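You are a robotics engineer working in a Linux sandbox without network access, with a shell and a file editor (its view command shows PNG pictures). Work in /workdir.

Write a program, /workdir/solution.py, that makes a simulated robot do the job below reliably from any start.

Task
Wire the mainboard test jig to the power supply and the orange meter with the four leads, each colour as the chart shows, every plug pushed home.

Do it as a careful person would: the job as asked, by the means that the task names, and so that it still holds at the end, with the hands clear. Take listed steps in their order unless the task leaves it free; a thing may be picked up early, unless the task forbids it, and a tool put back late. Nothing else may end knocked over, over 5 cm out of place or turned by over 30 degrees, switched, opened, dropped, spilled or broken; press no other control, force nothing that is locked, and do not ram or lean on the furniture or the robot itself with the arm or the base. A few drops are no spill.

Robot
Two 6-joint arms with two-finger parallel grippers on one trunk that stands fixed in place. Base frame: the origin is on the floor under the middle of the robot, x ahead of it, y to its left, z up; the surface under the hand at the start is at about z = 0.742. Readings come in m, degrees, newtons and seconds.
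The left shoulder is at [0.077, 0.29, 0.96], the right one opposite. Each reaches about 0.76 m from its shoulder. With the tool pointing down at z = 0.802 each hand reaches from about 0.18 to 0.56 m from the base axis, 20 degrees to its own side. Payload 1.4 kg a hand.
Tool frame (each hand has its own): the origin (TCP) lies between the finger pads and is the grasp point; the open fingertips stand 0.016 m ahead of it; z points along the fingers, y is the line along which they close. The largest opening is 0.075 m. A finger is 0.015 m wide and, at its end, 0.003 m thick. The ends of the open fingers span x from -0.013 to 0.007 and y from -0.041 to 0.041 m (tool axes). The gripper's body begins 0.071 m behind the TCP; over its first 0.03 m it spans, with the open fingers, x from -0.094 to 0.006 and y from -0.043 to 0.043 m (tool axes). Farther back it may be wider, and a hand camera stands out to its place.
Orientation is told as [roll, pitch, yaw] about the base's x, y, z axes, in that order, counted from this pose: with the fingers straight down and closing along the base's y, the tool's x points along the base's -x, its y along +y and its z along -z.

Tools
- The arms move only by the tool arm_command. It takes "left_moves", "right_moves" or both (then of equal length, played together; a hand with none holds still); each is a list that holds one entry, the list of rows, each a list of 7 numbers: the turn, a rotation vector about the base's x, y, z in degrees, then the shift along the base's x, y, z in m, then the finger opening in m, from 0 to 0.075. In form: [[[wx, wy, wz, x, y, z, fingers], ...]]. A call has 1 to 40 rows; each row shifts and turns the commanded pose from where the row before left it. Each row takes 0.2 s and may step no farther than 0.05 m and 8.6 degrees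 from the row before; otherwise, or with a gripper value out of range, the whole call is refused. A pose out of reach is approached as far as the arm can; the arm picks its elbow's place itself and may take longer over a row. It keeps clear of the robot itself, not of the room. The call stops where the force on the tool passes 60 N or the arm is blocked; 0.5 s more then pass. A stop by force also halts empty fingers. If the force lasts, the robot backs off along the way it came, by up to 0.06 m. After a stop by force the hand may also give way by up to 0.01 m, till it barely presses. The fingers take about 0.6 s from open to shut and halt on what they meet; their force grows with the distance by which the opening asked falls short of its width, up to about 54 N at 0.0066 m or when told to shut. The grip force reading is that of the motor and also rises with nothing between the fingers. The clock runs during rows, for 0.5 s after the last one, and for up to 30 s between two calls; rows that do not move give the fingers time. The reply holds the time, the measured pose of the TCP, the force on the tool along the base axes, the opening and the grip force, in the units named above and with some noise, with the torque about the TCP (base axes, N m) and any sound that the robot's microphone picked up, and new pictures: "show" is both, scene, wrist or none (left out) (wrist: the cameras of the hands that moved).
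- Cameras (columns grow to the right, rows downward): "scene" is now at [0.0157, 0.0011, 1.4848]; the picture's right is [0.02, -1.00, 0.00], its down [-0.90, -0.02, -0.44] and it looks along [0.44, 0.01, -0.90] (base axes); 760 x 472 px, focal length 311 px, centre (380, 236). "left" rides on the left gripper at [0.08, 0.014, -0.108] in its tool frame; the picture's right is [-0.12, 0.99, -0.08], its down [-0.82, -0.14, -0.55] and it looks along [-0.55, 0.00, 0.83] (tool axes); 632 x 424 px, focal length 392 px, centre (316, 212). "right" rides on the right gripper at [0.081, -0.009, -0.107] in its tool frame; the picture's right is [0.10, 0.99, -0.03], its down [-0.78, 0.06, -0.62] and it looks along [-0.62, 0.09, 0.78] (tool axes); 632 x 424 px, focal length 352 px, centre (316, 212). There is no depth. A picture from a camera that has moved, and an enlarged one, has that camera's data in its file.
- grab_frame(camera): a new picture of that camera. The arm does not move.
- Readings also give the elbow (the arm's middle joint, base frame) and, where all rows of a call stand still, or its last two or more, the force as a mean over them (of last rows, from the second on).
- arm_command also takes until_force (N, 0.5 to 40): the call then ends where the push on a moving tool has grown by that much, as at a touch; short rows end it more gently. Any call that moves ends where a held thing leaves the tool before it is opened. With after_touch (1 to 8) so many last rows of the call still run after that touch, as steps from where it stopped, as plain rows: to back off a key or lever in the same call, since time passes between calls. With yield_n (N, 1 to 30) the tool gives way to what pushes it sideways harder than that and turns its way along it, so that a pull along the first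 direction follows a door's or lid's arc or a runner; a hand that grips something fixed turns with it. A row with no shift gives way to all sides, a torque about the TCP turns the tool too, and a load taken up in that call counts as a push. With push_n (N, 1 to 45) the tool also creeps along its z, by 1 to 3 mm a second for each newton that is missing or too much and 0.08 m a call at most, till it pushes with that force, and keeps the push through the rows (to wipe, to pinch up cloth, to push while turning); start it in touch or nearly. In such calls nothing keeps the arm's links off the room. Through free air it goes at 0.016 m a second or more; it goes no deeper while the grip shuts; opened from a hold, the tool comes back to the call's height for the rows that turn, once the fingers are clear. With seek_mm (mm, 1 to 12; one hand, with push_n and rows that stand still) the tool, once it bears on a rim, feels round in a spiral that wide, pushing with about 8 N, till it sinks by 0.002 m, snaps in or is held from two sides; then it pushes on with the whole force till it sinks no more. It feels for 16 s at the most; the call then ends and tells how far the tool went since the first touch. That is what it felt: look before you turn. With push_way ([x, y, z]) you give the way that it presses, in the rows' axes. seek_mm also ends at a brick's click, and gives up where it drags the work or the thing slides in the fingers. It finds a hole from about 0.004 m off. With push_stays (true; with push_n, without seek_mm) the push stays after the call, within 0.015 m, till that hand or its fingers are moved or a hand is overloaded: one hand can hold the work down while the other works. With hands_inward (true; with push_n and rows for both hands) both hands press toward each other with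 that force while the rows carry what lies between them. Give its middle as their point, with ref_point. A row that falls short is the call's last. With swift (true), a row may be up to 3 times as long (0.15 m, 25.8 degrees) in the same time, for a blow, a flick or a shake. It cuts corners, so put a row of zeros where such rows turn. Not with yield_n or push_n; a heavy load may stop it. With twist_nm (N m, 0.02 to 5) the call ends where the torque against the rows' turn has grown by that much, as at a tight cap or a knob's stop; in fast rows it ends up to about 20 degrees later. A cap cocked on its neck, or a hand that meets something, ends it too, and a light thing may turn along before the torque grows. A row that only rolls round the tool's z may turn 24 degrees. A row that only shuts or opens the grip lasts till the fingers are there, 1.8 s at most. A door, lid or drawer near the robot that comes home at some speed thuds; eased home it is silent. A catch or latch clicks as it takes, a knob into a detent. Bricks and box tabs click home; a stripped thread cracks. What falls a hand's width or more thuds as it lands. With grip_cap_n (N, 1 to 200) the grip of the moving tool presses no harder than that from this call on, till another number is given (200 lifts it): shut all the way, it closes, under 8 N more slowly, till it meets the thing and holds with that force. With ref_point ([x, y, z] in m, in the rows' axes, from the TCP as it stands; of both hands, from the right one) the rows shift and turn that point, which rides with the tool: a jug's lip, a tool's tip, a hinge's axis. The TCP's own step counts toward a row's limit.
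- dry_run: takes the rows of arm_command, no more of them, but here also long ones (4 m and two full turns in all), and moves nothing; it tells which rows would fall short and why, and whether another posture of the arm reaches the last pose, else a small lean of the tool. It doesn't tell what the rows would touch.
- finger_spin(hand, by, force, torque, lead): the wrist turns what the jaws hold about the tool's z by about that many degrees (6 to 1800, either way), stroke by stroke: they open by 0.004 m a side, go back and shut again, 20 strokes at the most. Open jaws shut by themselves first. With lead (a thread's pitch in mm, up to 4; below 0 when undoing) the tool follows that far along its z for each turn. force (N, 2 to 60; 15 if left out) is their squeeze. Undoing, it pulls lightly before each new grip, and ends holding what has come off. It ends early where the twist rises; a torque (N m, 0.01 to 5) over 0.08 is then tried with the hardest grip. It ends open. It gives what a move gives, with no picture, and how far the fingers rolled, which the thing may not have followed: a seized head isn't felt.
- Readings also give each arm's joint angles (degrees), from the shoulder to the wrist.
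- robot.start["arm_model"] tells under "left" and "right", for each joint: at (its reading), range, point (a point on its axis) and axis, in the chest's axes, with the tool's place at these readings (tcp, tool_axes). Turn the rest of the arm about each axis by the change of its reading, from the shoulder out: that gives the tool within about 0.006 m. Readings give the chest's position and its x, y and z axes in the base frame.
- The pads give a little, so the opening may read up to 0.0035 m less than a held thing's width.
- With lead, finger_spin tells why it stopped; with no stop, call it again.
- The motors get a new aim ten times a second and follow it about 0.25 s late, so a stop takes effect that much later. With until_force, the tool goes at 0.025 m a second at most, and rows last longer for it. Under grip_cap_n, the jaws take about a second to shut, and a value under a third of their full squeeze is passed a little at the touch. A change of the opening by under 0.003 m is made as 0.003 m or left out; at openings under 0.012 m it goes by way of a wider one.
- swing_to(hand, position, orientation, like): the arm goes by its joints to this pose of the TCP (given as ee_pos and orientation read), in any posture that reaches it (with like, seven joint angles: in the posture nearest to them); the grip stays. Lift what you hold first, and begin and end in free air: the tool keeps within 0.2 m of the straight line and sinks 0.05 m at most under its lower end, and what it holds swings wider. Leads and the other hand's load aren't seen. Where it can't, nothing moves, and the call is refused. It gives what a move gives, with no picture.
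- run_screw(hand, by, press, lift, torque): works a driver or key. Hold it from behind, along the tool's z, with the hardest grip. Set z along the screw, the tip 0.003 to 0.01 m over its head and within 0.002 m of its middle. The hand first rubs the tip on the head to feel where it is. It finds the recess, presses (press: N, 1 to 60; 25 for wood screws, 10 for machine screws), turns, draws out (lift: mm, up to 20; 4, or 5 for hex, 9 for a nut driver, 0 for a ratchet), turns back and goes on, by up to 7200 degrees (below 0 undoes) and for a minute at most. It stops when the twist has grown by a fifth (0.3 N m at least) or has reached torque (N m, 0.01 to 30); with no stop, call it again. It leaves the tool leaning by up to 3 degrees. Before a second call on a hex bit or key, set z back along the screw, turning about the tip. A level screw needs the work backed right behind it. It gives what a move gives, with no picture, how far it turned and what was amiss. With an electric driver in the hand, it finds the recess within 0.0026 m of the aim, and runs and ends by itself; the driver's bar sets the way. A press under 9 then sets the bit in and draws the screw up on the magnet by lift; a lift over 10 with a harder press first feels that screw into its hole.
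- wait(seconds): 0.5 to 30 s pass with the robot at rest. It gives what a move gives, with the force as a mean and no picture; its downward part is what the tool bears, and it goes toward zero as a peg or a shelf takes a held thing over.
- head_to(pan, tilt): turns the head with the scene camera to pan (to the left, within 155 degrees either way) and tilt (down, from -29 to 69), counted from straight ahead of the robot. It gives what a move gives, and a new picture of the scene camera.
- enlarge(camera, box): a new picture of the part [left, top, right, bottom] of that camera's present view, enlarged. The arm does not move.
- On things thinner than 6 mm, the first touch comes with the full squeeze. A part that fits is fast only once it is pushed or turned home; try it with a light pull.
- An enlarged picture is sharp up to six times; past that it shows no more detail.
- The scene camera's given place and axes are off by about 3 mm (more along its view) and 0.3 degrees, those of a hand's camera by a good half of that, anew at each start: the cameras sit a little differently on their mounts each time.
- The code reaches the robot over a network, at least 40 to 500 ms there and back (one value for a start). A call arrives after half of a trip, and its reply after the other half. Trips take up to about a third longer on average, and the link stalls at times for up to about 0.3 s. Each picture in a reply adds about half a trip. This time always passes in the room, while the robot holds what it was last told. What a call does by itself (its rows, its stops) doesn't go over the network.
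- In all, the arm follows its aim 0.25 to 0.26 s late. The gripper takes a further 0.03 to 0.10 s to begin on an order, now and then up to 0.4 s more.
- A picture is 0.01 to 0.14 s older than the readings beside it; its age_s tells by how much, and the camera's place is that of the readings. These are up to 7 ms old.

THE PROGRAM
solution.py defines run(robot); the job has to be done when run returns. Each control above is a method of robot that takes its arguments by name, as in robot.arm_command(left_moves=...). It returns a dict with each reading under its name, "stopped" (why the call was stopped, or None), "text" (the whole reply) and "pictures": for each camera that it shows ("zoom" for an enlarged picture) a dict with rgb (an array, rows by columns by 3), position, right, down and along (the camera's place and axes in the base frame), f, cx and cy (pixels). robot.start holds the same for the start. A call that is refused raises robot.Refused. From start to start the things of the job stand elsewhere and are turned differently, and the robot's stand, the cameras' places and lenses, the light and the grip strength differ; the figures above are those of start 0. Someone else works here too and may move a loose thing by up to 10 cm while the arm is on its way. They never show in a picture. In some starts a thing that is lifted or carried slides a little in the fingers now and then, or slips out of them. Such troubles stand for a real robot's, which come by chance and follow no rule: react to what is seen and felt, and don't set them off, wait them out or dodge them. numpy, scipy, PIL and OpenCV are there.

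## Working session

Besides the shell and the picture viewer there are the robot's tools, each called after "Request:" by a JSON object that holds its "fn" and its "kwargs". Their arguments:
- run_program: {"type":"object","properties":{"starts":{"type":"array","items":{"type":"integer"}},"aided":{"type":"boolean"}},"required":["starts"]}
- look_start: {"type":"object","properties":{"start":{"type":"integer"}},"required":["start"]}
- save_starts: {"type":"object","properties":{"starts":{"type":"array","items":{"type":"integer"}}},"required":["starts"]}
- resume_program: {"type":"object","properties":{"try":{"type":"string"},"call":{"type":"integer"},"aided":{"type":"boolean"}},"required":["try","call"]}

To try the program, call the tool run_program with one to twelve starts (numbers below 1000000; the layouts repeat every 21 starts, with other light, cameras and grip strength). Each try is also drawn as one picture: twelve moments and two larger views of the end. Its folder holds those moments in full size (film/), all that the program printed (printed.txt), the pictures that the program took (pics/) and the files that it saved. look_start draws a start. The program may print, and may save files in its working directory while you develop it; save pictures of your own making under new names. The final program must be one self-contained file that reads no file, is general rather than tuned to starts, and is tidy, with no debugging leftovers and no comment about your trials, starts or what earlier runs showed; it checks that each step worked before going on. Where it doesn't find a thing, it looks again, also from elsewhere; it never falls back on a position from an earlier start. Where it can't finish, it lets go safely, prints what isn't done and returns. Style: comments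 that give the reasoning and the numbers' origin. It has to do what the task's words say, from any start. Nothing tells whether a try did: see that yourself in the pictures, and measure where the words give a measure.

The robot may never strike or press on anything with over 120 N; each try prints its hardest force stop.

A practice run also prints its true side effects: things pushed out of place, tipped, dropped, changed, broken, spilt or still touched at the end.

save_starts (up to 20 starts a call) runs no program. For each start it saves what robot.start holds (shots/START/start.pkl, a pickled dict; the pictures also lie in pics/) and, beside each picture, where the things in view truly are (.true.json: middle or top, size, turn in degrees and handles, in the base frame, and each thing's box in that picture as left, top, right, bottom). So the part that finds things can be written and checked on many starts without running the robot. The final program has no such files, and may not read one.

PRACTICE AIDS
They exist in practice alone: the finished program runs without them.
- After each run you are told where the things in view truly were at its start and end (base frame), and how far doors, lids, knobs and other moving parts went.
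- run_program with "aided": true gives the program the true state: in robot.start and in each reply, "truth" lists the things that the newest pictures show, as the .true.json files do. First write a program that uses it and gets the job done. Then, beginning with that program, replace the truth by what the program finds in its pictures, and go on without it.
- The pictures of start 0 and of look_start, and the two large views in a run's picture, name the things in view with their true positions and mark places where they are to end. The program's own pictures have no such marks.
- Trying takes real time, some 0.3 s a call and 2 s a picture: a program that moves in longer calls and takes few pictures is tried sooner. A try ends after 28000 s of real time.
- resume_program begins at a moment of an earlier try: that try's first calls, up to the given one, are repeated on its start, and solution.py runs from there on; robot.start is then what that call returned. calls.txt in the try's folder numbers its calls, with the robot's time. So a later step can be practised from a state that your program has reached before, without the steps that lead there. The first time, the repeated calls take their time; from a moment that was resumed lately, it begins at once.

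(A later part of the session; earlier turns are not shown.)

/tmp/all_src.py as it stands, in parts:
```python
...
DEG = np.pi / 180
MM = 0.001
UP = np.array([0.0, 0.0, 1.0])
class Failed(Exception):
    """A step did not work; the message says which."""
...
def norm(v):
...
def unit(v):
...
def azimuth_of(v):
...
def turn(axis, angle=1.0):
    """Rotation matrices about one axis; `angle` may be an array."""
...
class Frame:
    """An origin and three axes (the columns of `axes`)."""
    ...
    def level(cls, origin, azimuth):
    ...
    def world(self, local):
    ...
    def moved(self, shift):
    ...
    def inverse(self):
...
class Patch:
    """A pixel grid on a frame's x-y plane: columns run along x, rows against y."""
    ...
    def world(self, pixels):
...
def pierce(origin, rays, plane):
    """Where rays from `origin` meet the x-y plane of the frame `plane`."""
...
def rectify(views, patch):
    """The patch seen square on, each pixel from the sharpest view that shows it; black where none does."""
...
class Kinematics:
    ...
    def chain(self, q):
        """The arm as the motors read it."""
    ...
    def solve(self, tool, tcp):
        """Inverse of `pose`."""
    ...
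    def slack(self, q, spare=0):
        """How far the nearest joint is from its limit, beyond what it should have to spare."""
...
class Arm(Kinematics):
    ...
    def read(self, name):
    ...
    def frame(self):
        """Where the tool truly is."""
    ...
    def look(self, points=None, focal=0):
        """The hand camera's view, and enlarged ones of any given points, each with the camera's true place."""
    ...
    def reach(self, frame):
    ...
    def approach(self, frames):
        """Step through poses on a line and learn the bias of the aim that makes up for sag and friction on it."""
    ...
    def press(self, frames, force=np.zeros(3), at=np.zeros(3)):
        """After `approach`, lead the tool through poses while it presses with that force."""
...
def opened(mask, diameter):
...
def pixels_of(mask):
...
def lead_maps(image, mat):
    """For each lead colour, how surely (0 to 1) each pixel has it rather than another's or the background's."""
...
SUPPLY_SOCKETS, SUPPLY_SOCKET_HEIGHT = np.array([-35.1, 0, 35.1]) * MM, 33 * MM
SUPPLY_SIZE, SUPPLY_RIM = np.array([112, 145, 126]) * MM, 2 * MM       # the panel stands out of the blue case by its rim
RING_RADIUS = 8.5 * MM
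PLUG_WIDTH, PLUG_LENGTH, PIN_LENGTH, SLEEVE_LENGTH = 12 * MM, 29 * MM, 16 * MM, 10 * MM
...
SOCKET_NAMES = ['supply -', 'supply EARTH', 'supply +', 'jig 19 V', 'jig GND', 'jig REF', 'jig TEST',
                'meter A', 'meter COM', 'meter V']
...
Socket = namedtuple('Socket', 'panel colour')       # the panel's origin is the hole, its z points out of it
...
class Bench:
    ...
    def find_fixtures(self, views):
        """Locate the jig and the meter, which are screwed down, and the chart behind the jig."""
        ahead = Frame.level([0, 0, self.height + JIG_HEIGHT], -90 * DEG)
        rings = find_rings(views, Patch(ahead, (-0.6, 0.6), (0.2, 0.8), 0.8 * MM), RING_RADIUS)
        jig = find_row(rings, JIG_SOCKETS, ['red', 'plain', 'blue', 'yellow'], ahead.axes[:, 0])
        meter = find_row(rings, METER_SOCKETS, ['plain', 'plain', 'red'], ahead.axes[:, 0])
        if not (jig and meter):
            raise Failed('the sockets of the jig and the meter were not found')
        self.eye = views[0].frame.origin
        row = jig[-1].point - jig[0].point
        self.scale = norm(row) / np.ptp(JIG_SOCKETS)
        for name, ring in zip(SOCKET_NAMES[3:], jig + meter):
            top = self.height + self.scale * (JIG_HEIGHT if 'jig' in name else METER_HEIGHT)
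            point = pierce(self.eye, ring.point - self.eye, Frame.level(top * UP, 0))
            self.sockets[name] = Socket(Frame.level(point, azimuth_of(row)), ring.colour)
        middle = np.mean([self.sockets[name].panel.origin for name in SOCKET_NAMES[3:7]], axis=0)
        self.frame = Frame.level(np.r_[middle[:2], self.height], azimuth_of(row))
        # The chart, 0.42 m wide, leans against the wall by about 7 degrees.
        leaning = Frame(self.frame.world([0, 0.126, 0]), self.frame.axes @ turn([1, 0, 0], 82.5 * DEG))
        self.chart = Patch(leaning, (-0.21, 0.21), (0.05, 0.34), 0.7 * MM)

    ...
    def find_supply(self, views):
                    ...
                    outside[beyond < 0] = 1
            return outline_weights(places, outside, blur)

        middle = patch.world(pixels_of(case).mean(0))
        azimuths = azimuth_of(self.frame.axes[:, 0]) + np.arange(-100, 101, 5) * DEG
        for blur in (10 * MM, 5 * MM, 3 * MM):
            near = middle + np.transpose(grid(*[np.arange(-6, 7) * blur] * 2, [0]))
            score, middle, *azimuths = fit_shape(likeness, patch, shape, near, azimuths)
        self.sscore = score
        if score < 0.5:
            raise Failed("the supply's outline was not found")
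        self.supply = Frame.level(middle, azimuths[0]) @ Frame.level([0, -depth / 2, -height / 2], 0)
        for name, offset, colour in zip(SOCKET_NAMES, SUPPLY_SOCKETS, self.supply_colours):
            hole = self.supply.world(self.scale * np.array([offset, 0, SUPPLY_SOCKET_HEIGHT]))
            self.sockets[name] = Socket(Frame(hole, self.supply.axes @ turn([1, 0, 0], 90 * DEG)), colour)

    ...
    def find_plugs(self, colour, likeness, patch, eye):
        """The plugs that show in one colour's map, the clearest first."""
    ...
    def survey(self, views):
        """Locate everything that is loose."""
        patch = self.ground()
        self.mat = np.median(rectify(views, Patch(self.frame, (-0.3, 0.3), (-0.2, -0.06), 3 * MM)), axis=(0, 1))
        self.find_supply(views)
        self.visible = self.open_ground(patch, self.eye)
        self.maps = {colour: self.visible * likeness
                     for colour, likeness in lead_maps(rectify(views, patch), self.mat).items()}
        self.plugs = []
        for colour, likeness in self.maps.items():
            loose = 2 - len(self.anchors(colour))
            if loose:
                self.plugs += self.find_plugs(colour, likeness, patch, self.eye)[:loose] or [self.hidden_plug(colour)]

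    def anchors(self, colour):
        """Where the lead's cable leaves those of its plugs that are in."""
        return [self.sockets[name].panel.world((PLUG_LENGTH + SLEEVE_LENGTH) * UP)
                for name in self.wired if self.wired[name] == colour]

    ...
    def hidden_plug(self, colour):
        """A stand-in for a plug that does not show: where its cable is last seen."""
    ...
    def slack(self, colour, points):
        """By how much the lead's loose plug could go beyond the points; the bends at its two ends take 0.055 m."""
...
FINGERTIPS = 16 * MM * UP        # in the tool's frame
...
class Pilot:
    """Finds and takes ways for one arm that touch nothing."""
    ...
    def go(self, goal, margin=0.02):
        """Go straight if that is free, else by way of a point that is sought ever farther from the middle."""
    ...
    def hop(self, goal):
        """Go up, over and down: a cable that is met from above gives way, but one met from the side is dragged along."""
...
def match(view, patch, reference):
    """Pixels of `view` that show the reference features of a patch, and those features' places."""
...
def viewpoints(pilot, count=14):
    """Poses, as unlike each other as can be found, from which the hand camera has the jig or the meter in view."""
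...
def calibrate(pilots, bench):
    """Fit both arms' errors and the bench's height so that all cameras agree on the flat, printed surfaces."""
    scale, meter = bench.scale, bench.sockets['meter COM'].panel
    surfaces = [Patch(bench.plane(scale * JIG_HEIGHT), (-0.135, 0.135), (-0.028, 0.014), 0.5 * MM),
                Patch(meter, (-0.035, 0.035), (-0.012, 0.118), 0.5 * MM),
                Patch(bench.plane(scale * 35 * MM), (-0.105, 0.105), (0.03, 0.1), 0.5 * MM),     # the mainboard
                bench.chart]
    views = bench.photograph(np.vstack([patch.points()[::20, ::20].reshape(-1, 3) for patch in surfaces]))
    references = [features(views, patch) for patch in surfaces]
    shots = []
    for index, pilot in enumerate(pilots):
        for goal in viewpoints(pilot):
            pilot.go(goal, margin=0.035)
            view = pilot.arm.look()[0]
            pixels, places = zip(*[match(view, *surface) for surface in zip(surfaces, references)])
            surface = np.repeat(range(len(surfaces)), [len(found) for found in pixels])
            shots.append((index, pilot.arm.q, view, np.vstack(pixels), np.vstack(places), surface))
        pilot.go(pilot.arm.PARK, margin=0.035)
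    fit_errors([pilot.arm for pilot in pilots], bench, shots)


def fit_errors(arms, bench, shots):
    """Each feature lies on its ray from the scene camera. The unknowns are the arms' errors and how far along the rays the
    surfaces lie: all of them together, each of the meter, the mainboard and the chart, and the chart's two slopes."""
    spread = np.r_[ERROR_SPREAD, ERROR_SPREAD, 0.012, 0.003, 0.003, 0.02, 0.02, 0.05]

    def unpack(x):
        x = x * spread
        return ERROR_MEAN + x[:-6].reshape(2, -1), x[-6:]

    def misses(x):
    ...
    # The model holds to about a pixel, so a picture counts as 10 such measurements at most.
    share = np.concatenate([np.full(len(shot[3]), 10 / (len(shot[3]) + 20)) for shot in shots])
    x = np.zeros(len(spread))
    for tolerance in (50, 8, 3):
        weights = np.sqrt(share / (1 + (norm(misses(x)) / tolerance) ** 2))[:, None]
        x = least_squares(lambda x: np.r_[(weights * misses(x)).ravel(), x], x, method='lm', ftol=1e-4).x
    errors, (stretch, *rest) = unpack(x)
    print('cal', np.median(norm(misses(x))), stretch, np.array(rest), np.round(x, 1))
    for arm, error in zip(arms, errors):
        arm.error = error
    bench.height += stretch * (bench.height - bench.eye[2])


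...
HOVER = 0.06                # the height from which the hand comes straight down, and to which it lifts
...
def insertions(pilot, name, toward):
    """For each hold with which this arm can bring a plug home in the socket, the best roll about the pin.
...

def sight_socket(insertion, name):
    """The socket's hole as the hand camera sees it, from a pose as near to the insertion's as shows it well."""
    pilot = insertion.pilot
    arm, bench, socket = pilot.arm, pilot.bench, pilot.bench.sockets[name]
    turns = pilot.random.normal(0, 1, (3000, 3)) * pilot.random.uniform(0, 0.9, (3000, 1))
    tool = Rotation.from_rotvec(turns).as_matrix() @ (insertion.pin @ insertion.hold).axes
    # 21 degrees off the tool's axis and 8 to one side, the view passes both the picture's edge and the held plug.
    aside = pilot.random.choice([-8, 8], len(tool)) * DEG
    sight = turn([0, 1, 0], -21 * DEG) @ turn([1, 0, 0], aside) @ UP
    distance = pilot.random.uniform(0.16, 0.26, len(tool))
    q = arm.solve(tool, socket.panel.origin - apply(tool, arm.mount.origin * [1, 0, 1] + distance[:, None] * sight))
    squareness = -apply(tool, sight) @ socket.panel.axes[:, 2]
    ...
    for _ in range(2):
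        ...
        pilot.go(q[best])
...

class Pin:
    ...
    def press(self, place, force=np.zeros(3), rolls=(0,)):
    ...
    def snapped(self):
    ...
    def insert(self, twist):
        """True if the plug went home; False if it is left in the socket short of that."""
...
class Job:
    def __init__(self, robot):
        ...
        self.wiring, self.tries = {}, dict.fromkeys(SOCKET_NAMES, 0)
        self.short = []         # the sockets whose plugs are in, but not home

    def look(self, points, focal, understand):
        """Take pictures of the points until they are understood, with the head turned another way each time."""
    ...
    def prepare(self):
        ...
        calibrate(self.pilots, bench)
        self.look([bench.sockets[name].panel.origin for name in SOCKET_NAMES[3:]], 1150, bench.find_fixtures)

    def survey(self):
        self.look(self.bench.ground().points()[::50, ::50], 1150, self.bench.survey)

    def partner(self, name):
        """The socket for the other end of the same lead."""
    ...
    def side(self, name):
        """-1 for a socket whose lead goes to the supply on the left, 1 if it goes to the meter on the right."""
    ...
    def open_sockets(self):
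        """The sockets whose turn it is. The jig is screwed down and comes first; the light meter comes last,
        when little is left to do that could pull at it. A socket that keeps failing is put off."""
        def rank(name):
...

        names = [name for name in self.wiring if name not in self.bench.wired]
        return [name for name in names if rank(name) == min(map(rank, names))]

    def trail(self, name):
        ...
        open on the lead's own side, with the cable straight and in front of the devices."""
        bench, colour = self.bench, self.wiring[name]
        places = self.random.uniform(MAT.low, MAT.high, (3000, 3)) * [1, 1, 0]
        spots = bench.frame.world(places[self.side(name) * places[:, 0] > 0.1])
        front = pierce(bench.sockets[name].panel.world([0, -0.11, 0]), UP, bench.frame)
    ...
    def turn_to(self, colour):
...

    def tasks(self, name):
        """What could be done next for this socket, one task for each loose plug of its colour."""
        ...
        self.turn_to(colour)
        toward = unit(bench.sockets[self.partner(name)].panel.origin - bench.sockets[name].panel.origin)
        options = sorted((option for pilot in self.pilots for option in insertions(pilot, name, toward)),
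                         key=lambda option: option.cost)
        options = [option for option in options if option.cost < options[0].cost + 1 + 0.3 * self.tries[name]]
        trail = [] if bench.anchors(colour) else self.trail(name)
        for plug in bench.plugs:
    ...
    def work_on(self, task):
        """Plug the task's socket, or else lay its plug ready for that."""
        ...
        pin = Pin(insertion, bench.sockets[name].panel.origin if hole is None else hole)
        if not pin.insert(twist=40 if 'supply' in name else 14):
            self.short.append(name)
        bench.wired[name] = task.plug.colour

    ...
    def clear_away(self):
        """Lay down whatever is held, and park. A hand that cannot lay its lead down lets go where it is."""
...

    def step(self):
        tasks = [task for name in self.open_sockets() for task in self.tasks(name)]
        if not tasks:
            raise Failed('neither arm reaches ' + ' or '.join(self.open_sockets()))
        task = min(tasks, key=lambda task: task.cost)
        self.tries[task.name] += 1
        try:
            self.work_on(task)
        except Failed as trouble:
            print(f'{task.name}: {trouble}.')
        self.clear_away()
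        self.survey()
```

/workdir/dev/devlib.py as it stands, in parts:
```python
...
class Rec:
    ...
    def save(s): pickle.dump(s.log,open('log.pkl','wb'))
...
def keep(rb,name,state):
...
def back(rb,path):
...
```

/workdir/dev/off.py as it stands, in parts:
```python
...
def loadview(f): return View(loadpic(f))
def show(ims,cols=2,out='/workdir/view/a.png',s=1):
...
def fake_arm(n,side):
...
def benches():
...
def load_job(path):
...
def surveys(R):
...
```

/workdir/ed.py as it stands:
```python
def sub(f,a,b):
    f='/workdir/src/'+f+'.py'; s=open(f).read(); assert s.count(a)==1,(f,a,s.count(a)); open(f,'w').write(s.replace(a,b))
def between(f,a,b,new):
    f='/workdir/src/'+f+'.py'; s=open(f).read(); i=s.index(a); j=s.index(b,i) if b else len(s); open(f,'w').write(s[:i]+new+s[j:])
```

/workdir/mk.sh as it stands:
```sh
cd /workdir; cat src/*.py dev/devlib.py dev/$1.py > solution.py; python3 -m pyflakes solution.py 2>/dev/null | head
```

```bash
cd /workdir && cat > t6.py <<'EOF'
exec(open('/workdir/dev/off.py').read())
import copy
def place_supply(b,F):
    b.supply=F
    for name, offset in zip(SOCKET_NAMES, SUPPLY_SOCKETS):
        hole = b.supply.world(b.scale * np.array([offset, 0, SUPPLY_SOCKET_HEIGHT]))
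        b.sockets[name] = Socket(Frame(hole, b.supply.axes @ turn([1, 0, 0], 90 * DEG)), 'x')
def best(P,b,name,k=1):
    o=sorted([o for p in P for o in insertions(p,name,-b.frame.axes[:,0])],key=lambda o:o.cost)
    return (o[0].cost if o else 99),' '.join(x.pilot.arm.side[0]+'AB'[int(x.hold.axes[0,0]<0)]+'%.0f:%.1f'%(np.degrees(np.arcsin(x.hold.axes[0,2])),x.cost) for x in o[:k])
def random_bench(b0,R):
    b=copy.deepcopy(b0); yaw=np.clip(R.normal(0,15),-32,32)*DEG; lat=R.uniform(-.1,.1); d=R.uniform(.44,.56)
    F=Frame.level(turn(UP,yaw)@[d,lat,b.height],yaw-90*DEG); T=F@b.frame.inverse()
    b.frame=F; b.chart.frame=T@b.chart.frame
    for k,s in b.sockets.items(): b.sockets[k]=Socket(T@s.panel,s.colour)
    sy=np.clip(R.normal(0,30),-60,60)
    place_supply(b,F@Frame.level([R.uniform(-.32,-.24),R.uniform(.02,.075),0],sy*DEG)@Frame.level([0,-.0725,0],0))
    return b,'yaw %.0f lat %.2f d %.2f sy %.0f'%(yaw/DEG,lat,d,sy)
if __name__=='__main__':
    B=benches(); b=B[8]; b.plugs=[]; b.wired={k:b.wiring[k] for k in SOCKET_NAMES[3:7]}; b.maps=None; b.visible=None
    P=[Pilot(fake_arm(8,s),b) for s in ('left','right')]; S=b.supply
    for sh,rot in ((0.02,0),(0.04,0),(0.06,0),(0,20),(0,-20),(0.04,20)):
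        place_supply(b,S@Frame.level([0,sh+.07,0],rot*DEG)@Frame.level([0,-.07,0],0)); print(sh,rot,best(P,b,'supply -',3))
    place_supply(b,S); R=np.random.default_rng(1); bad=0
    for i in range(100):
        c,t=random_bench(b,R)
        for p in P: p.bench=c
        r=[best(P,c,n) for n in ('supply -','supply +')]
        if max(x[0] for x in r)>3.5:
            bad+=1; S=c.supply; o=[]
            for sh in (0.04,-0.04):
                place_supply(c,S@Frame.level([0,sh,0],0)); o+=[sh,[best(P,c,n)[1] for n in ('supply -','supply +')]]
            print(t,S.origin[:2].round(2),[x[1] for x in r],*o)
    print(bad)
EOF
time python3 t6.py
```

```text
0.02 0 (99, '')
0.04 0 (99, '')
0.06 0 (99, '')
0 20 (np.float64(2.249186334684227), 'lA11:2.2 lA5:2.5 lA17:3.5')
0 -20 (np.float64(6.469965032276944), 'lB10:6.5 lB0:12.5')
0.04 20 (np.float64(0.7530973435842266), 'lB50:0.8 lA23:2.1 lA29:2.1')
yaw 28 lat 0.01 d 0.53 sy 15 [0.31 0.46] ['lB0:10.3', 'lB40:1.3'] 0.04 ['lB10:6.9', 'lB50:0.3'] -0.04 ['lA-1:8.9', 'lB30:2.3']
yaw 13 lat 0.07 d 0.45 sy 4 [0.34 0.42] ['lB20:3.9', 'rA17:2.6'] 0.04 ['lB30:2.5', 'lB40:1.1'] -0.04 ['lB20:3.7', 'rA-1:3.2']
yaw 15 lat -0.01 d 0.52 sy 1 [0.39 0.37] ['rA17:3.6', 'lB50:0.3'] 0.04 ['lB50:0.1', 'lB50:0.0'] -0.04 ['rA17:2.5', 'rB30:1.1']
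yaw -18 lat 0.01 d 0.49 sy 60 [0.55 0.02] ['rB50:0.6', 'rB50:4.1'] 0.04 ['rB50:0.2', 'rB50:1.5'] -0.04 ['rB50:0.6', 'rB50:5.4']
yaw 30 lat 0.09 d 0.46 sy 28 [0.18 0.54] ['', ''] 0.04 ['lB20:8.3', ''] -0.04 ['', '']
yaw 8 lat -0.04 d 0.50 sy 60 [0.47 0.21] ['rB50:0.2', 'rB50:3.6'] 0.04 ['rB50:0.2', 'rB50:0.5'] -0.04 ['rB50:0.2', 'rB50:5.5']
6
real	0m59.276s
user	0m59.350s
sys	0m0.111s
```

```bash
cd /workdir && cat > t7.py <<'EOF'
exec(open('/workdir/dev/off.py').read())
ims=[]
for R,s in (('041_start5','s9'),('030_start1',None),('029_start3',None),('030_start0',None),('030_start6',None),('030_start8',None),('032_start7',None),('030_start4',None)):
    R='/workdir/runs/'+R
    f=sorted(glob.glob(R+'/s*.pkl'),key=lambda f:int(os.path.basename(f)[1:-4]))[-1]
    b=load_job(f).bench; V=[loadview(x) for x in surveys(R)[-1]]
    m=b.sockets['meter COM'].panel
    ims.append(rectify(V,Patch(m,(-0.1,0.1),(-0.08,0.17),0.5*MM))); print(R,b.scale,b.mat,b.wired)
show(ims,4)
EOF
python3 t7.py
```

```text
/workdir/runs/041_start5 0.9522182550438163 [150. 153. 157.] {'jig GND': 'black', 'jig REF': 'blue', 'jig TEST': 'yellow', 'jig 19 V': 'red', 'supply +': 'red', 'supply -': 'black', 'meter V': 'yellow', 'meter COM': 'blue'}
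/workdir/runs/030_start1 0.961690245467155 [165. 161. 155.] {'supply -': 'black', 'meter V': 'yellow', 'meter COM': 'blue', 'supply +': 'red', 'jig TEST': 'yellow', 'jig 19 V': 'red', 'jig GND': 'black', 'jig REF': 'blue'}
/workdir/runs/029_start3 0.9660776202339817 [145. 148. 130.] {'supply -': 'black', 'meter V': 'yellow', 'supply +': 'red', 'meter COM': 'blue', 'jig 19 V': 'red', 'jig TEST': 'yellow', 'jig REF': 'blue', 'jig GND': 'black'}
/workdir/runs/030_start0 0.9947195793201502 [135. 132. 131.] {'meter V': 'yellow', 'supply -': 'black', 'supply +': 'red', 'jig TEST': 'yellow'}
/workdir/runs/030_start6 1.0168776170413611 [139. 134. 130.] {'supply -': 'black', 'meter V': 'yellow', 'meter COM': 'blue', 'supply +': 'red', 'jig TEST': 'yellow'}
/workdir/runs/030_start8 0.9853030774498253 [152. 148. 135.] {'meter V': 'yellow'}
/workdir/runs/032_start7 1.020044799194994 [175. 161. 146.] {}
/workdir/runs/030_start4 0.9658416497273676 [167. 153. 148.] {'meter V': 'yellow', 'meter COM': 'blue', 'supply -': 'black', 'supply +': 'red', 'jig 19 V': 'red'}
```

View /workdir/view/a.png

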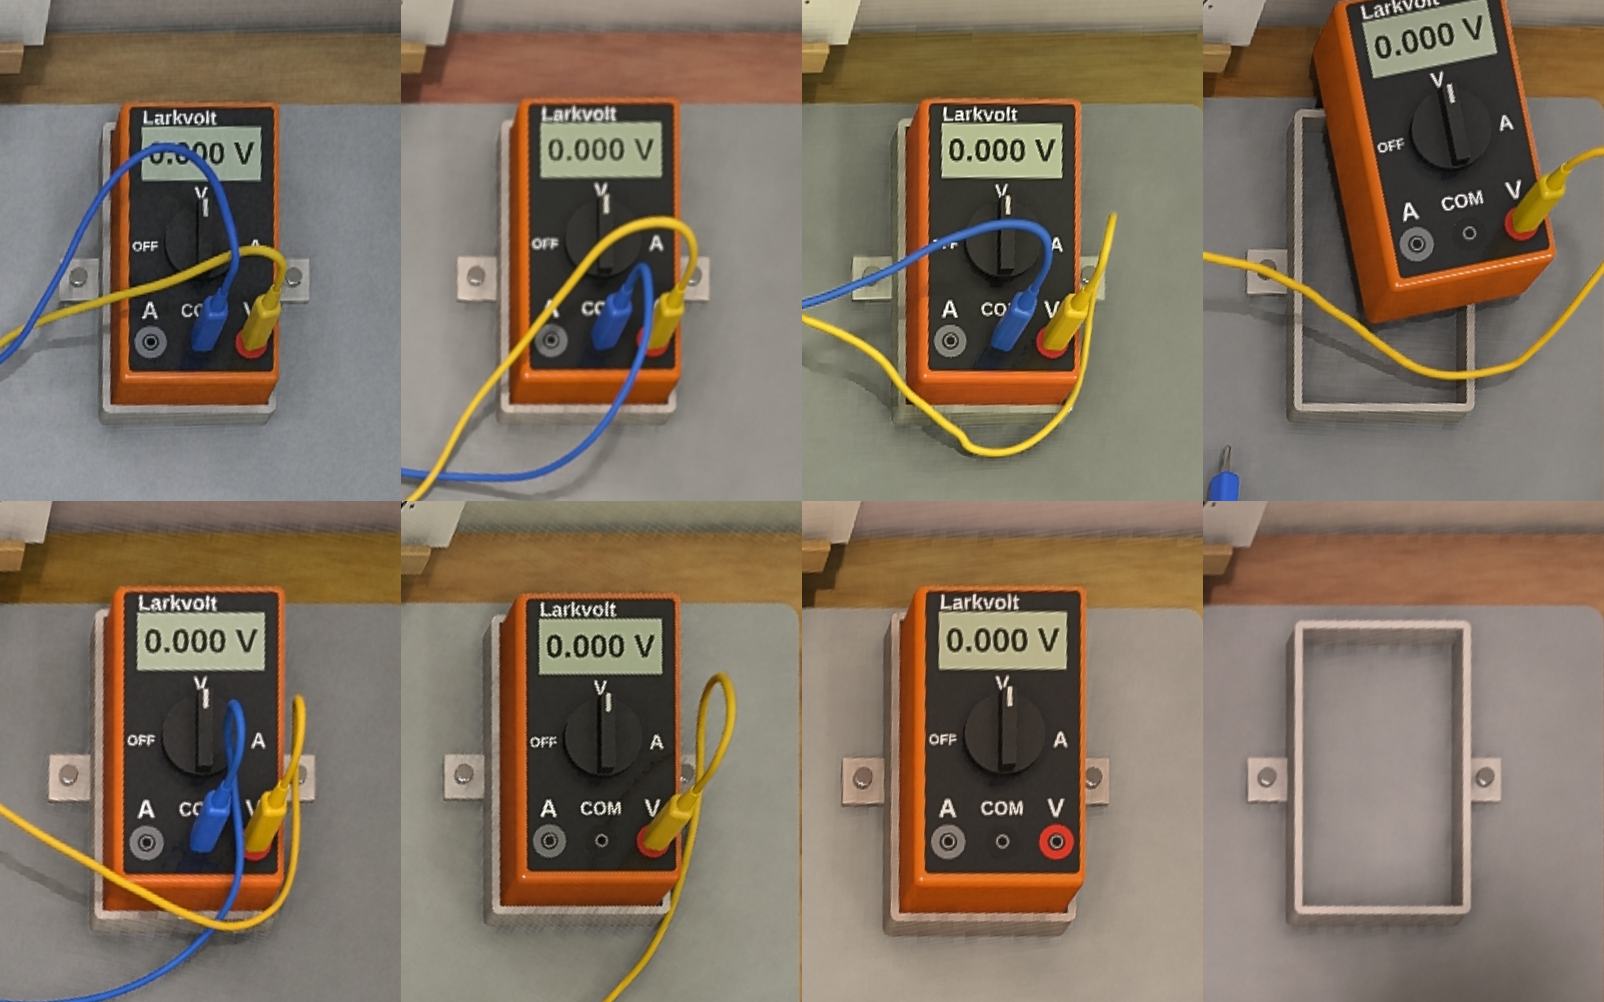

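```bash
cd /workdir && cat dev/d8.py; grep -v "^ *$" runs/043_start5/printed.txt | sed 's/  */ /g' | cut -c1-160 | head -40
```

```text
RESUME=('/workdir/runs/034_start5/s4.pkl',345)
def run(robot):
    rb=Rec(robot)
    try:
        job=back(rb,RESUME[0]); rb.base=RESUME[1]; job.pilots[0].other_arm=job.pilots[1].arm; job.pilots[1].other_arm=job.pilots[0].arm
        b=job.bench; pilot=job.pilots[0]; arm=pilot.arm; arm.opening=0
        I=min(insertions(pilot,'supply -',-b.frame.axes[:,0]),key=lambda o:o.cost); axes=(I.pin@I.hold).axes
        def P(x,h,y=0.02): return Frame(b.supply.world([x,y,h])-axes@FINGERTIPS,axes)
        for h,x1 in ((0.112,-0.035),(0.045,-0.02)):
            pilot.hop(arm.reach(P(-0.115,h)))
            arm.approach([P(x,h) for x in (-0.105,-0.095)])
            for x in np.arange(-0.09,x1,0.004):
                arm.press([P(x,h)]); f=np.array(arm.read('wrist_force'))@b.supply.axes; tq=np.array(arm.read('wrist_torque')); J=arm.chain(arm.q)
                tau=(np.cross(J.tcp-J.joints[4],arm.read('wrist_force'))+tq)@J.axes[4]
                r=rb.grab_frame(camera='left'); s=[t for t in r['truth'] if 'supply' in t['name']][0]
                print(h,round(x*1e3),(b.supply.local(arm.frame().world(FINGERTIPS))*1e3).round(1),f.round(1),'yawjoint N %.2f'%((arm.aim-arm.q)[4]*14/0.18),'tau %.2f'%tau,s['centre'],s['yaw'],s['tilt'])
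            arm.press([P(-0.115,h)])
    except Exception:
        import traceback; print(traceback.format_exc()[-900:])
    finally:
        rb.save(); print(' '*3000)
0.112 -90 [-90.1 19.5 111. ] [-0.6 1.8 0. ] yawjoint N -0.33 tau -0.08 [0.536, 0.316, 0.806] -73.0 0
0.112 -86 [-85.8 19.5 110.9] [-0.3 -0.2 0.3] yawjoint N -0.22 tau 0.01 [0.536, 0.316, 0.806] -73.0 0
0.112 -82 [-82. 19.5 110.9] [-0.5 0.1 -0.4] yawjoint N -0.21 tau -0.07 [0.536, 0.316, 0.806] -73.0 0
0.112 -78 [-78.3 19.3 110.8] [-0.8 -1.9 -0.1] yawjoint N -0.11 tau -0.05 [0.536, 0.316, 0.806] -73.0 0
0.112 -74 [-74.2 19.7 111.1] [-0.5 -1.7 -0.3] yawjoint N -0.13 tau -0.00 [0.536, 0.316, 0.806] -73.0 0
0.112 -70 [-69.8 20.1 111.8] [-0.4 -1.7 0.2] yawjoint N -0.41 tau -0.02 [0.536, 0.316, 0.806] -73.0 0
0.112 -66 [-66. 20.2 111.8] [-0. -0.4 1.3] yawjoint N -0.45 tau 0.06 [0.536, 0.316, 0.806] -73.0 0
0.112 -62 [-61.9 20.4 111.6] [-0.7 -1.6 1.4] yawjoint N -0.34 tau -0.05 [0.536, 0.316, 0.806] -73.0 0
0.112 -58 [-57.9 19.9 111.7] [-0.4 -0.5 -0.5] yawjoint N -0.47 tau -0.05 [0.536, 0.316, 0.806] -73.0 0
0.112 -54 [-53.9 19.9 112.1] [-1. -2. 0.1] yawjoint N -0.36 tau -0.07 [0.536, 0.316, 0.806] -73.0 0
0.112 -50 [-52.1 20.9 111.3] [-2.3 -2.8 1.5] yawjoint N 0.71 tau -0.21 [0.536, 0.316, 0.806] -73.0 0
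0.112 -46 [-51.8 21. 111.7] [-3.3 -2.4 1.6] yawjoint N 1.72 tau -0.38 [0.536, 0.316, 0.806] -73.0 0
0.112 -42 [-51.7 21.1 111.5] [-2.9 -2. 3.5] yawjoint N 2.62 tau -0.39 [0.536, 0.316, 0.806] -73.0 0
0.112 -38 [-51. 21.1 111.1] [-6.2 -4.6 4.1] yawjoint N 3.80 tau -0.79 [0.536, 0.316, 0.806] -73.0 0
0.045 -90 [-89.9 20. 44.6] [-0.3 0.3 -2.4] yawjoint N -0.58 tau -0.08 [0.536, 0.316, 0.806] -73.0 0
0.045 -86 [-86.2 19.7 44.7] [ 1.2 1.7 -2. ] yawjoint N -1.09 tau 0.12 [0.536, 0.316, 0.806] -73.0 0
0.045 -82 [-81.3 19.7 44.6] [-1.3 -1.6 -0.6] yawjoint N -1.02 tau -0.16 [0.536, 0.316, 0.806] -73.0 0
0.045 -78 [-77.8 20.1 45. ] [-1.6 1.7 0. ] yawjoint N -1.03 tau -0.29 [0.536, 0.316, 0.806] -73.0 0
0.045 -74 [-73.2 20.8 45.3] [-1.7 -2. 0.5] yawjoint N -0.82 tau -0.22 [0.536, 0.316, 0.806] -73.0 0
0.045 -70 [-69.6 20.4 45.4] [-0.5 0. -0.2] yawjoint N -0.89 tau -0.04 [0.536, 0.316, 0.806] -73.0 0
0.045 -66 [-66.1 21. 46.4] [-0.6 0.8 0.1] yawjoint N -1.22 tau -0.11 [0.536, 0.316, 0.806] -73.0 0
0.045 -62 [-61.4 20.5 45.9] [-1. -1.9 2.2] yawjoint N -1.37 tau -0.04 [0.536, 0.316, 0.806] -73.0 0
0.045 -58 [-57.3 20.7 46.3] [-1.1 -1. 0. ] yawjoint N -1.26 tau -0.12 [0.536, 0.316, 0.806] -73.0 0
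0.045 -54 [-54. 20.8 46.2] [-1.5 -2.1 0.1] yawjoint N -0.95 tau -0.13 [0.536, 0.316, 0.806] -73.0 0
0.045 -50 [-54.1 20.8 45.7] [-3. -1.4 2.7] yawjoint N 0.48 tau -0.27 [0.536, 0.316, 0.806] -73.0 0
0.045 -46 [-53.9 21. 45.4] [-5.8 -4. 2.9] yawjoint N 1.43 tau -0.61 [0.536, 0.316, 0.806] -73.0 0
0.045 -42 [-53. 21.1 45.2] [-6.6 -4.6 3.8] yawjoint N 2.61 tau -0.68 [0.537, 0.315, 0.806] -72.0 0
0.045 -38 [-49.1 21.3 44.8] [-5.3 -5.6 5.8] yawjoint N 3.13 tau -0.58 [0.539, 0.313, 0.806] -71.0 0
0.045 -34 [-45.9 21.3 45. ] [-7.4 -1.9 2.4] yawjoint N 2.81 tau -0.92 [0.541, 0.311, 0.806] -70.0 0
0.045 -30 [-41.9 20.5 44.8] [-5.7 -4.7 3.4] yawjoint N 3.09 tau -0.59 [0.542, 0.309, 0.806] -69.0 0
0.045 -26 [-37.2 20.9 44.5] [-5.3 -5.7 3.7] yawjoint N 2.88 tau -0.54 [0.544, 0.306, 0.806] -67.0 0
0.045 -22 [-33.4 20.9 44.1] [-6.4 -5.5 3.5] yawjoint N 2.72 tau -0.68 [0.546, 0.304, 0.806] -66.0 0
```

```bash
cd /workdir && cat > t8.py <<'EOF'
from t6 import *
import t6,__main__
B=benches(); b=B[8]; b.plugs=[]; b.wired={k:b.wiring[k] for k in SOCKET_NAMES[3:7]}; b.maps=None; b.visible=None
P=[Pilot(fake_arm(8,s),b) for s in ('left','right')]; S=b.supply
for piv in (0.16,-0.015):
  for rot in (7,10,14,-14):
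    place_supply(b,S@Frame.level([0,piv,0],rot*DEG)@Frame.level([0,-piv,0],0)); print(piv,rot,best(P,b,'supply -',3)[1],'|',best(P,b,'supply +',3)[1])
EOF
python3 t8.py
```

```text
0.16 7 lA5:8.4 | rB50:0.7 lB40:1.2 lB50:1.7
0.16 10 lA5:6.2 lA11:6.5 lA17:6.7 | rB50:0.2 lB50:0.7 lB40:1.5
0.16 14 lA11:2.5 lA17:2.9 lA5:3.0 | rB50:0.2 lB50:0.6 lA23:1.7
0.16 -14 lB10:9.2 lB0:11.8 | 
-0.015 7  | lB40:1.2 lA17:2.1 lA11:2.2
-0.015 10  | lB40:1.2 lA17:2.0 lA11:2.0
-0.015 14  | rB50:0.3 lB50:1.1 lB40:1.2
-0.015 -14 lB0:10.2 | lA-1:3.5 lA5:5.1 rB20:8.1
```

```bash
cd /workdir && python3 - <<'EOF'
import sys
sys.path.insert(0,'/workdir')
from ed import *
sub('e_bench','"""Locate the jig and the meter, which are screwed down, and the chart behind the jig."""',
 '"""Locate the jig and the meter in its cradle, both of which are screwed down, and the chart behind the jig."""')
sub('e_bench','''        self.sscore = score
''','')
sub('e_bench','''        self.supply = Frame.level(middle, azimuths[0]) @ Frame.level([0, -depth / 2, -height / 2], 0)
''','''        self.place_supply(Frame.level(middle, azimuths[0]) @ Frame.level([0, -depth / 2, -height / 2], 0))

    def place_supply(self, frame):
        self.supply = frame
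''')
between('e_bench','        self.maps = {colour: self.visible * likeness','    def anchors(','''        self.maps, self.plugs, self.unseen = {}, [], []
        for colour, likeness in lead_maps(rectify(views, patch), self.mat).items():
            self.maps[colour] = self.visible * likeness
            plugs = self.find_plugs(colour, self.maps[colour], patch, self.eye)
            bodies = patch.world(pixels_of(opened(likeness > 0.5, 6 * MM / patch.pitch)))
            for name in [name for name in self.wired if self.wired[name] == colour]:
                body = pierce(self.eye, self.sockets[name].panel.world(0.8 * PLUG_LENGTH * UP) - self.eye, patch.frame)
                if not np.any(norm(bodies - body) < 6 * MM):
                    self.unseen.append(name)
                    if len(plugs) + len(self.anchors(colour)) > 2:      # it has come out, and lies on the bench
                        del self.wired[name]
            self.plugs += plugs[:2 - len(self.anchors(colour))]
        self.plugs += [self.hidden_plug(colour) for colour in self.maps
                       if len(self.anchors(colour)) < 2 and all(plug.colour != colour for plug in self.plugs)]

''')
sub('i_skill','def sight_socket(','''def turn_supply(pilots, angle):
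    """Turn the supply about its rear by pushing the top of its side, near the front, with the fingertips."""
    bench, count, way = pilots[0].bench, 2000, np.sign(angle)
    width, _, height = bench.scale * SUPPLY_SIZE
    # Under the 4 N that it takes, the fingers stay 0.017 m behind their aim.
    pushes = np.linspace(-0.02, 0.017 + (SUPPLY_PIVOT[1] - 0.02) * abs(angle), 8)
    spots = [bench.supply.world([way * (push - width / 2), 0.02, height - 0.02]) for push in pushes]
    for pilot in pilots:
        arm = pilot.arm
        pitch, yaw, roll = pilot.random.uniform([140, -30, -110], [210, 30, 110], (count, 3)).T * DEG
        tools = arm.chain(np.c_[np.full(count, azimuth_of(spots[0] - arm.foot)), pitch, np.zeros((count, 2)), yaw, roll]).tool
        first, last = (arm.solve(tools, spot - tools @ FINGERTIPS) for spot in (spots[0], spots[-1]))
        room = np.where(arm.slack(last) > 5 * DEG, pilot.room(first, PLUG_WIDTH), -1)
        if room.max() > 0:
            poses = [Frame(spot - tools[room.argmax()] @ FINGERTIPS, tools[room.argmax()]) for spot in spots]
            arm.opening = PLUG_WIDTH
            pilot.hop(arm.reach(poses[0].moved(HOVER * UP)))
            arm.approach([poses[0].moved(HOVER / 2 * UP), poses[0]])
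            return arm.press(poses + [poses[4], poses[4].moved(HOVER * UP)])
    raise Failed('neither arm can turn the supply')


def sight_socket(''')
sub('e_bench','RING_RADIUS =','SUPPLY_PIVOT = np.array([0, 0.16, 0])       # what the supply turns about when its front is pushed aside\nRING_RADIUS =')
sub('j_job','''        toward = unit(bench.sockets[self.partner(name)].panel.origin - bench.sockets[name].panel.origin)
        options = sorted((option for pilot in self.pilots for option in insertions(pilot, name, toward)),
                         key=lambda option: option.cost)
        options = [option for option in options if option.cost < options[0].cost + 1 + 0.3 * self.tries[name]]
        trail =''','''        trail =''')
sub('j_job','''        bench, colour = self.bench, self.wiring[name]
        self.turn_to(colour)
''','''        bench, colour, options = self.bench, self.wiring[name], self.options(name)
''')
sub('j_job','''    def tasks(self, name):''','''    def options(self, name):
        """The good ways into a socket, the best first. Each failure makes the choice wider."""
        self.turn_to(self.wiring[name])
        toward = unit(self.bench.sockets[self.partner(name)].panel.origin - self.bench.sockets[name].panel.origin)
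        options = sorted((option for pilot in self.pilots for option in insertions(pilot, name, toward)),
                         key=lambda option: option.cost)
        return [option for option in options if option.cost < options[0].cost + 1 + 0.3 * self.tries[name]]

    def supply_turn(self, names):
        """By how much the supply has to be turned for a hand to get at these sockets. In all it stays within 22 degrees."""
        bench, supply, costs = self.bench, self.bench.supply, {}
        turned = azimuth_of(supply.axes[:, 0] @ self.supply_at_first.axes)
        for angle in np.array([0, -7, 7, -14, 14]) * DEG:
            if not costs or (costs[0] > 4 and abs(turned + angle) < 22 * DEG):
                bench.place_supply(supply @ Frame.level(SUPPLY_PIVOT, angle) @ Frame.level(-SUPPLY_PIVOT, 0))
                worst = max(min((option.cost for option in self.options(name)), default=20) for name in names)
                costs[angle] = worst + 2.5 * (angle != 0) + 4 * abs(angle)
        bench.place_supply(supply)
        return min(costs, key=costs.get)

    def tasks(self, name):''')
sub('j_job','''        self.look([bench.sockets[name].panel.origin for name in SOCKET_NAMES[3:]], 1150, bench.find_fixtures)
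''','''        self.look([bench.sockets[name].panel.origin for name in SOCKET_NAMES[3:]], 1150, bench.find_fixtures)
        self.survey()
        self.supply_at_first = bench.supply
''')
sub('j_job','''        names = [name for name in self.wiring if name not in self.bench.wired]
''','''        names = [name for name in self.wiring if name not in self.bench.wired and self.tries[name] < 12]
''')
sub('j_job','A socket that keeps failing is put off."""','A socket that keeps failing is put off, then given up."""')
between('j_job','    def step(self):',None,'''    def step(self):
        """Do the most promising thing for the sockets whose turn it is."""
        names = self.open_sockets()
        angle = 'supply' in names[0] and self.supply_turn(names)
        tasks = [] if angle else [task for name in names for task in self.tasks(name)]
        task = min(tasks, key=lambda task: task.cost, default=None)
        name = task.name if task else names[0]
        self.tries[name] += 1
        try:
            if angle:
                print('turning supply', angle / DEG)
                turn_supply(self.pilots, angle)
            elif task:
                self.work_on(task)
            else:
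                raise Failed('neither arm reaches it')
        except Failed as trouble:
            print(f'{name}: {trouble}.')
        self.clear_away()
        self.survey()

    def report(self):
        doubts = [f'{name} has no plug' if name not in self.bench.wired else
                  f'the plug in {name} was not heard to snap home' if name in self.short else
                  f'the plug in {name} was not seen at the end' if name in self.bench.unseen else None
                  for name in self.wiring] or ['the chart was not read']
        print(f"Not done: {'; '.join(filter(None, doubts))}." if any(doubts) else 'All eight plugs are home.')


def run(robot):
    job = Job(robot)
    try:
        job.prepare()
        while job.open_sockets():
            job.step()
    except Failed as trouble:
        print(f'Giving up: {trouble}.')
    job.report()
''')
sub('j_job','''        if not pin.insert(twist=40 if 'supply' in name else 14):
            self.short.append(name)
''','''        self.snapped[name] = pin.insert(twist=40 if 'supply' in name else 14)
''')
sub('j_job','''        self.short = []         # the sockets whose plugs are in, but not home
''','''        self.snapped = {}       # for each socket that has got its plug, whether that was heard to go home
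''')
sub('j_job','if name in self.short else','if not self.snapped[name] else')
between('g_calib','    shots = []\n','def fit_errors(','''    shots = []
    for _ in range(2):
        for index, pilot in enumerate(pilots):
            for goal in viewpoints(pilot):
                try:
                    pilot.go(goal, margin=0.035)
                except Failed as trouble:
                    print(f'Leaving out a viewpoint: {trouble}.')
                    continue
                view = pilot.arm.look()[0]
                pixels, places = zip(*[match(view, *surface) for surface in zip(surfaces, references)])
                surface = np.repeat(range(len(surfaces)), [len(found) for found in pixels])
                shots.append((index, pilot.arm.q, view, np.vstack(pixels), np.vstack(places), surface))
            pilot.go(pilot.arm.PARK, margin=0.035)
        useful = np.bincount([shot[0] for shot in shots if len(shot[3])], minlength=2)
        if useful.min() >= 7 and fit_errors([pilot.arm for pilot in pilots], bench, shots):
            return
    raise Failed('the cameras could not be brought to agree')


''')
sub('g_calib','''    for arm, error in zip(arms, errors):
        arm.error = error
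    bench.height += stretch * (bench.height - bench.eye[2])
''','''    if np.median(norm(misses(x))) > 3:
        return False
    for arm, error in zip(arms, errors):
        arm.error = error
    bench.height += stretch * (bench.height - bench.eye[2])
    return True
''')
EOF
cat > dev/d6.py <<'EOF'
RESUME=None
STEPS=24
def run(robot):
    global dangle
    rb=Rec(robot); d0=dangle; snaps=[0]
    def dangle(pilot,spot):
        d0(pilot,spot)
        if snaps[0]%4==0:
            r=rb.head_to(pan=0,tilt=45); im=r['pictures']['scene']['rgb']
            cv2.imwrite('hang_%d_%d.jpg'%(sum(job.tries.values()),snaps[0]%4),np.uint8(im)[...,::-1])
        snaps[0]+=1
    try:
        if RESUME: job=back(rb,RESUME[0]); rb.base=RESUME[1]
        else:
            job=Job(rb); job.prepare(); keep(rb,'s0',job)
        for i in range(STEPS):
            if not job.open_sockets(): break
            job.step(); keep(rb,'s%d'%sum(job.tries.values()),job)
            if job.bench.unseen: print('UNSEEN',job.bench.unseen)
        job.report()
    except Exception:
        import traceback; print(traceback.format_exc()[-900:])
    finally:
        rb.save(); print(' '*3000)
EOF
cat > t7.py <<'EOF'
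exec(open('/workdir/dev/off.py').read())
for R in ('041_start5','030_start1','029_start3','030_start0','030_start6','030_start8','030_start4'):
    R='/workdir/runs/'+R
    f=sorted(glob.glob(R+'/s*.pkl'),key=lambda f:int(os.path.basename(f)[1:-4]))[-1]
    j=load_job(f); b=j.bench; V=[loadview(x) for x in surveys(R)[-1]]
    w=dict(b.wired)
    try: b.survey(V)
    except Failed as e: print(e)
    print(R,len(w),len(b.wired),b.unseen)
B=benches(); b=B[8]; b.wired={k:b.wiring[k] for k in SOCKET_NAMES[3:7]}
j=Job.__new__(Job); j.bench=b; j.pilots=[Pilot(fake_arm(8,s),b) for s in ('left','right')]; j.wiring=b.wiring; j.tries=dict.fromkeys(SOCKET_NAMES,0); j.supply_at_first=b.supply
a=j.supply_turn(['supply -','supply +']); print(a/DEG)
A=j.pilots[0].arm; A.approach=lambda f:print('approach',np.degrees(A.reach(f[-1])).round(),j.pilots[0].room(A.reach(f[-1])[None],.012),(b.supply.axes.T@f[-1].axes).round(2)); A.press=lambda f:print([np.degrees(A.reach(x)).round() for x in f])
turn_supply(j.pilots,a)
EOF
python3 t7.py; bash mk.sh d6
```

```text
/workdir/runs/041_start5 8 8 []
/workdir/runs/030_start1 8 8 []
/workdir/runs/029_start3 8 8 []
/workdir/runs/030_start0 4 3 ['meter V']
/workdir/runs/030_start6 5 5 []
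/workdir/runs/030_start8 1 1 []
/workdir/runs/030_start4 5 4 ['meter COM', 'meter V']
14.0
approach [ 73.  12. 114.  66.  25. -61.] [0.014] [[ 0.89  0.    0.46]
 [-0.   -1.    0.  ]
 [ 0.46 -0.   -0.89]]
[array([ 73.,  12., 114.,  66.,  25., -61.]), array([ 71.,  11., 115.,  65.,  25., -63.]), array([ 69.,  10., 117.,  64.,  26., -66.]), array([ 67.,   9., 118.,  63.,  26., -68.]), array([ 65.,   8., 119.,  61.,  26., -70.]), array([ 62.,   7., 120.,  60.,  27., -73.]), array([ 60.,   6., 121.,  59.,  27., -75.]), array([ 58.,   6., 122.,  58.,  27., -78.]), array([ 65.,   8., 119.,  61.,  26., -70.]), array([ 65.,   1., 111.,  76.,  26., -70.])]
```

Request:
{"fn": "run_program", "kwargs": {"starts": [21,28,29]}}

```text
start 21: the program ran to its end; ended at 1329 s after 766 calls; force stops 0; side effects: none; picture: runs/048_start21/film.png
truly, at the start (base frame, m): red patch lead middle [0.353, 0.103, 0.746]; red banana plug middle [0.37, 0.329, 0.748], turned -28.0 degrees; red banana plug middle [0.406, -0.124, 0.748], turned 11.0 degrees; yellow patch lead middle [0.353, -0.129, 0.746]; yellow banana plug middle [0.399, 0.092, 0.748], turned -16.0 degrees; yellow banana plug middle [0.398, -0.345, 0.748], turned -1.0 degrees; black patch lead middle [0.28, 0.0, 0.746]; black banana plug middle [0.247, 0.223, 0.748], turned 16.0 degrees; black banana plug middle [0.23, -0.222, 0.748], turned -8.0 degrees; blue patch lead middle [0.265, -0.127, 0.745]; blue banana plug middle [0.234, 0.092, 0.748], turned 33.0 degrees; blue banana plug middle [0.315, -0.334, 0.748], turned 35.0 degrees; small power supply middle [0.447, 0.247, 0.806], turned -87.0 degrees; orange meter middle [0.504, -0.289, 0.76], turned -86.0 degrees
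truly, at the end (base frame, m): red patch lead middle [0.343, 0.124, 0.771]; red banana plug middle [0.391, 0.214, 0.776], turned 94.0 degrees; red banana plug middle [0.436, 0.1, 0.778], turned -21.0 degrees; yellow patch lead middle [0.467, -0.191, 0.807]; yellow banana plug middle [0.452, -0.318, 0.782], turned 106.0 degrees; yellow banana plug middle [0.448, -0.104, 0.779], turned -70.0 degrees; black patch lead middle [0.393, 0.177, 0.788]; black banana plug middle [0.439, 0.042, 0.78], turned 58.0 degrees; black banana plug middle [0.388, 0.284, 0.775], turned 94.0 degrees; blue patch lead middle [0.513, -0.165, 0.821]; blue banana plug middle [0.444, -0.046, 0.779], turned 115.0 degrees; blue banana plug middle [0.45, -0.292, 0.784], turned -87.0 degrees

start 28: the program ran to its end; ended at 1223 s after 667 calls; force stops 0; side effects: none; picture: runs/048_start28/film.png
truly, at the start (base frame, m): red patch lead middle [0.459, -0.018, 0.747]; red banana plug middle [0.48, 0.219, 0.749], turned -5.0 degrees; red banana plug middle [0.442, -0.255, 0.749], turned -4.0 degrees; yellow patch lead middle [0.438, -0.152, 0.749]; yellow banana plug middle [0.498, 0.064, 0.749], turned -37.0 degrees; yellow banana plug middle [0.434, -0.382, 0.749], turned 6.0 degrees; black patch lead middle [0.323, 0.026, 0.746]; black banana plug middle [0.416, 0.215, 0.749], turned -62.0 degrees; black banana plug middle [0.362, -0.197, 0.749], turned 13.0 degrees; blue patch lead middle [0.296, -0.244, 0.746]; blue banana plug middle [0.407, -0.048, 0.749], turned -63.0 degrees; blue banana plug middle [0.247, -0.465, 0.749], turned 10.0 degrees; orange meter middle [0.548, -0.388, 0.762], turned -98.0 degrees; small power supply middle [0.628, 0.147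, 0.808], turned -76.0 degrees
truly, at the end (base frame, m): red patch lead middle [0.52, 0.033, 0.778]; red banana plug middle [0.558, 0.009, 0.783], turned 73.0 degrees; red banana plug middle [0.564, 0.092, 0.778], turned -74.0 degrees; yellow patch lead middle [0.516, -0.278, 0.794]; yellow banana plug middle [0.489, -0.407, 0.785], turned -8.0 degrees; yellow banana plug middle [0.528, -0.199, 0.782], turned -81.0 degrees; black patch lead middle [0.498, -0.003, 0.778]; black banana plug middle [0.549, -0.05, 0.781], turned 62.0 degrees; black banana plug middle [0.545, 0.161, 0.777], turned 102.0 degrees; blue patch lead middle [0.511, -0.254, 0.794]; blue banana plug middle [0.537, -0.139, 0.781], turned 35.0 degrees; blue banana plug middle [0.493, -0.381, 0.785], turned -102.0 degrees; door lever middle [0.254, 0.599, 1.024], turned to -0.0 degrees (shut 0.0, open 40.0)
truly, parts that move: door lever turns from 0 (shut) to 40 (open) degrees: -0 at the start, -0 to -0 on the way, -0 at the end

start 29: the program ran to its end; ended at 2175 s after 1192 calls; force stops 0; side effects: none; picture: runs/048_start29/film.png
truly, at the start (base frame, m): red patch lead middle [0.313, 0.124, 0.753]; red banana plug middle [0.256, 0.336, 0.755], turned -15.0 degrees; red banana plug middle [0.402, -0.081, 0.755], turned 48.0 degrees; yellow patch lead middle [0.401, 0.034, 0.753]; yellow banana plug middle [0.263, 0.219, 0.755], turned 26.0 degrees; yellow banana plug middle [0.486, -0.172, 0.755], turned 5.0 degrees; black patch lead middle [0.319, 0.127, 0.753]; black banana plug middle [0.197, 0.297, 0.755], turned -5.0 degrees; black banana plug middle [0.521, 0.022, 0.755], turned 78.0 degrees; blue patch lead middle [0.355, -0.118, 0.751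]; blue banana plug middle [0.236, 0.081, 0.755], turned 37.0 degrees; blue banana plug middle [0.515, -0.247, 0.755], turned 92.0 degrees; small power supply middle [0.314, 0.451, 0.812], turned -43.0 degrees
truly, at the end (base frame, m): red patch lead middle [0.305, 0.235, 0.794]; red banana plug middle [0.387, 0.269, 0.786], turned 134.0 degrees; red banana plug middle [0.322, 0.352, 0.782], turned -33.0 degrees; yellow patch lead middle [0.542, -0.046, 0.8]; yellow banana plug middle [0.49, 0.094, 0.786], turned 75.0 degrees; yellow banana plug middle [0.491, -0.169, 0.757], turned 168.0 degrees; black patch lead middle [0.43, 0.261, 0.798]; black banana plug middle [0.417, 0.219, 0.786], turned -100.0 degrees; black banana plug middle [0.273, 0.367, 0.755], turned -122.0 degrees; blue patch lead middle [0.517, 0.031, 0.794]; blue banana plug middle [0.46, 0.144, 0.785], turned 126.0 degrees; blue banana plug middle [0.578, -0.073, 0.788], turned -60.0 degrees
```

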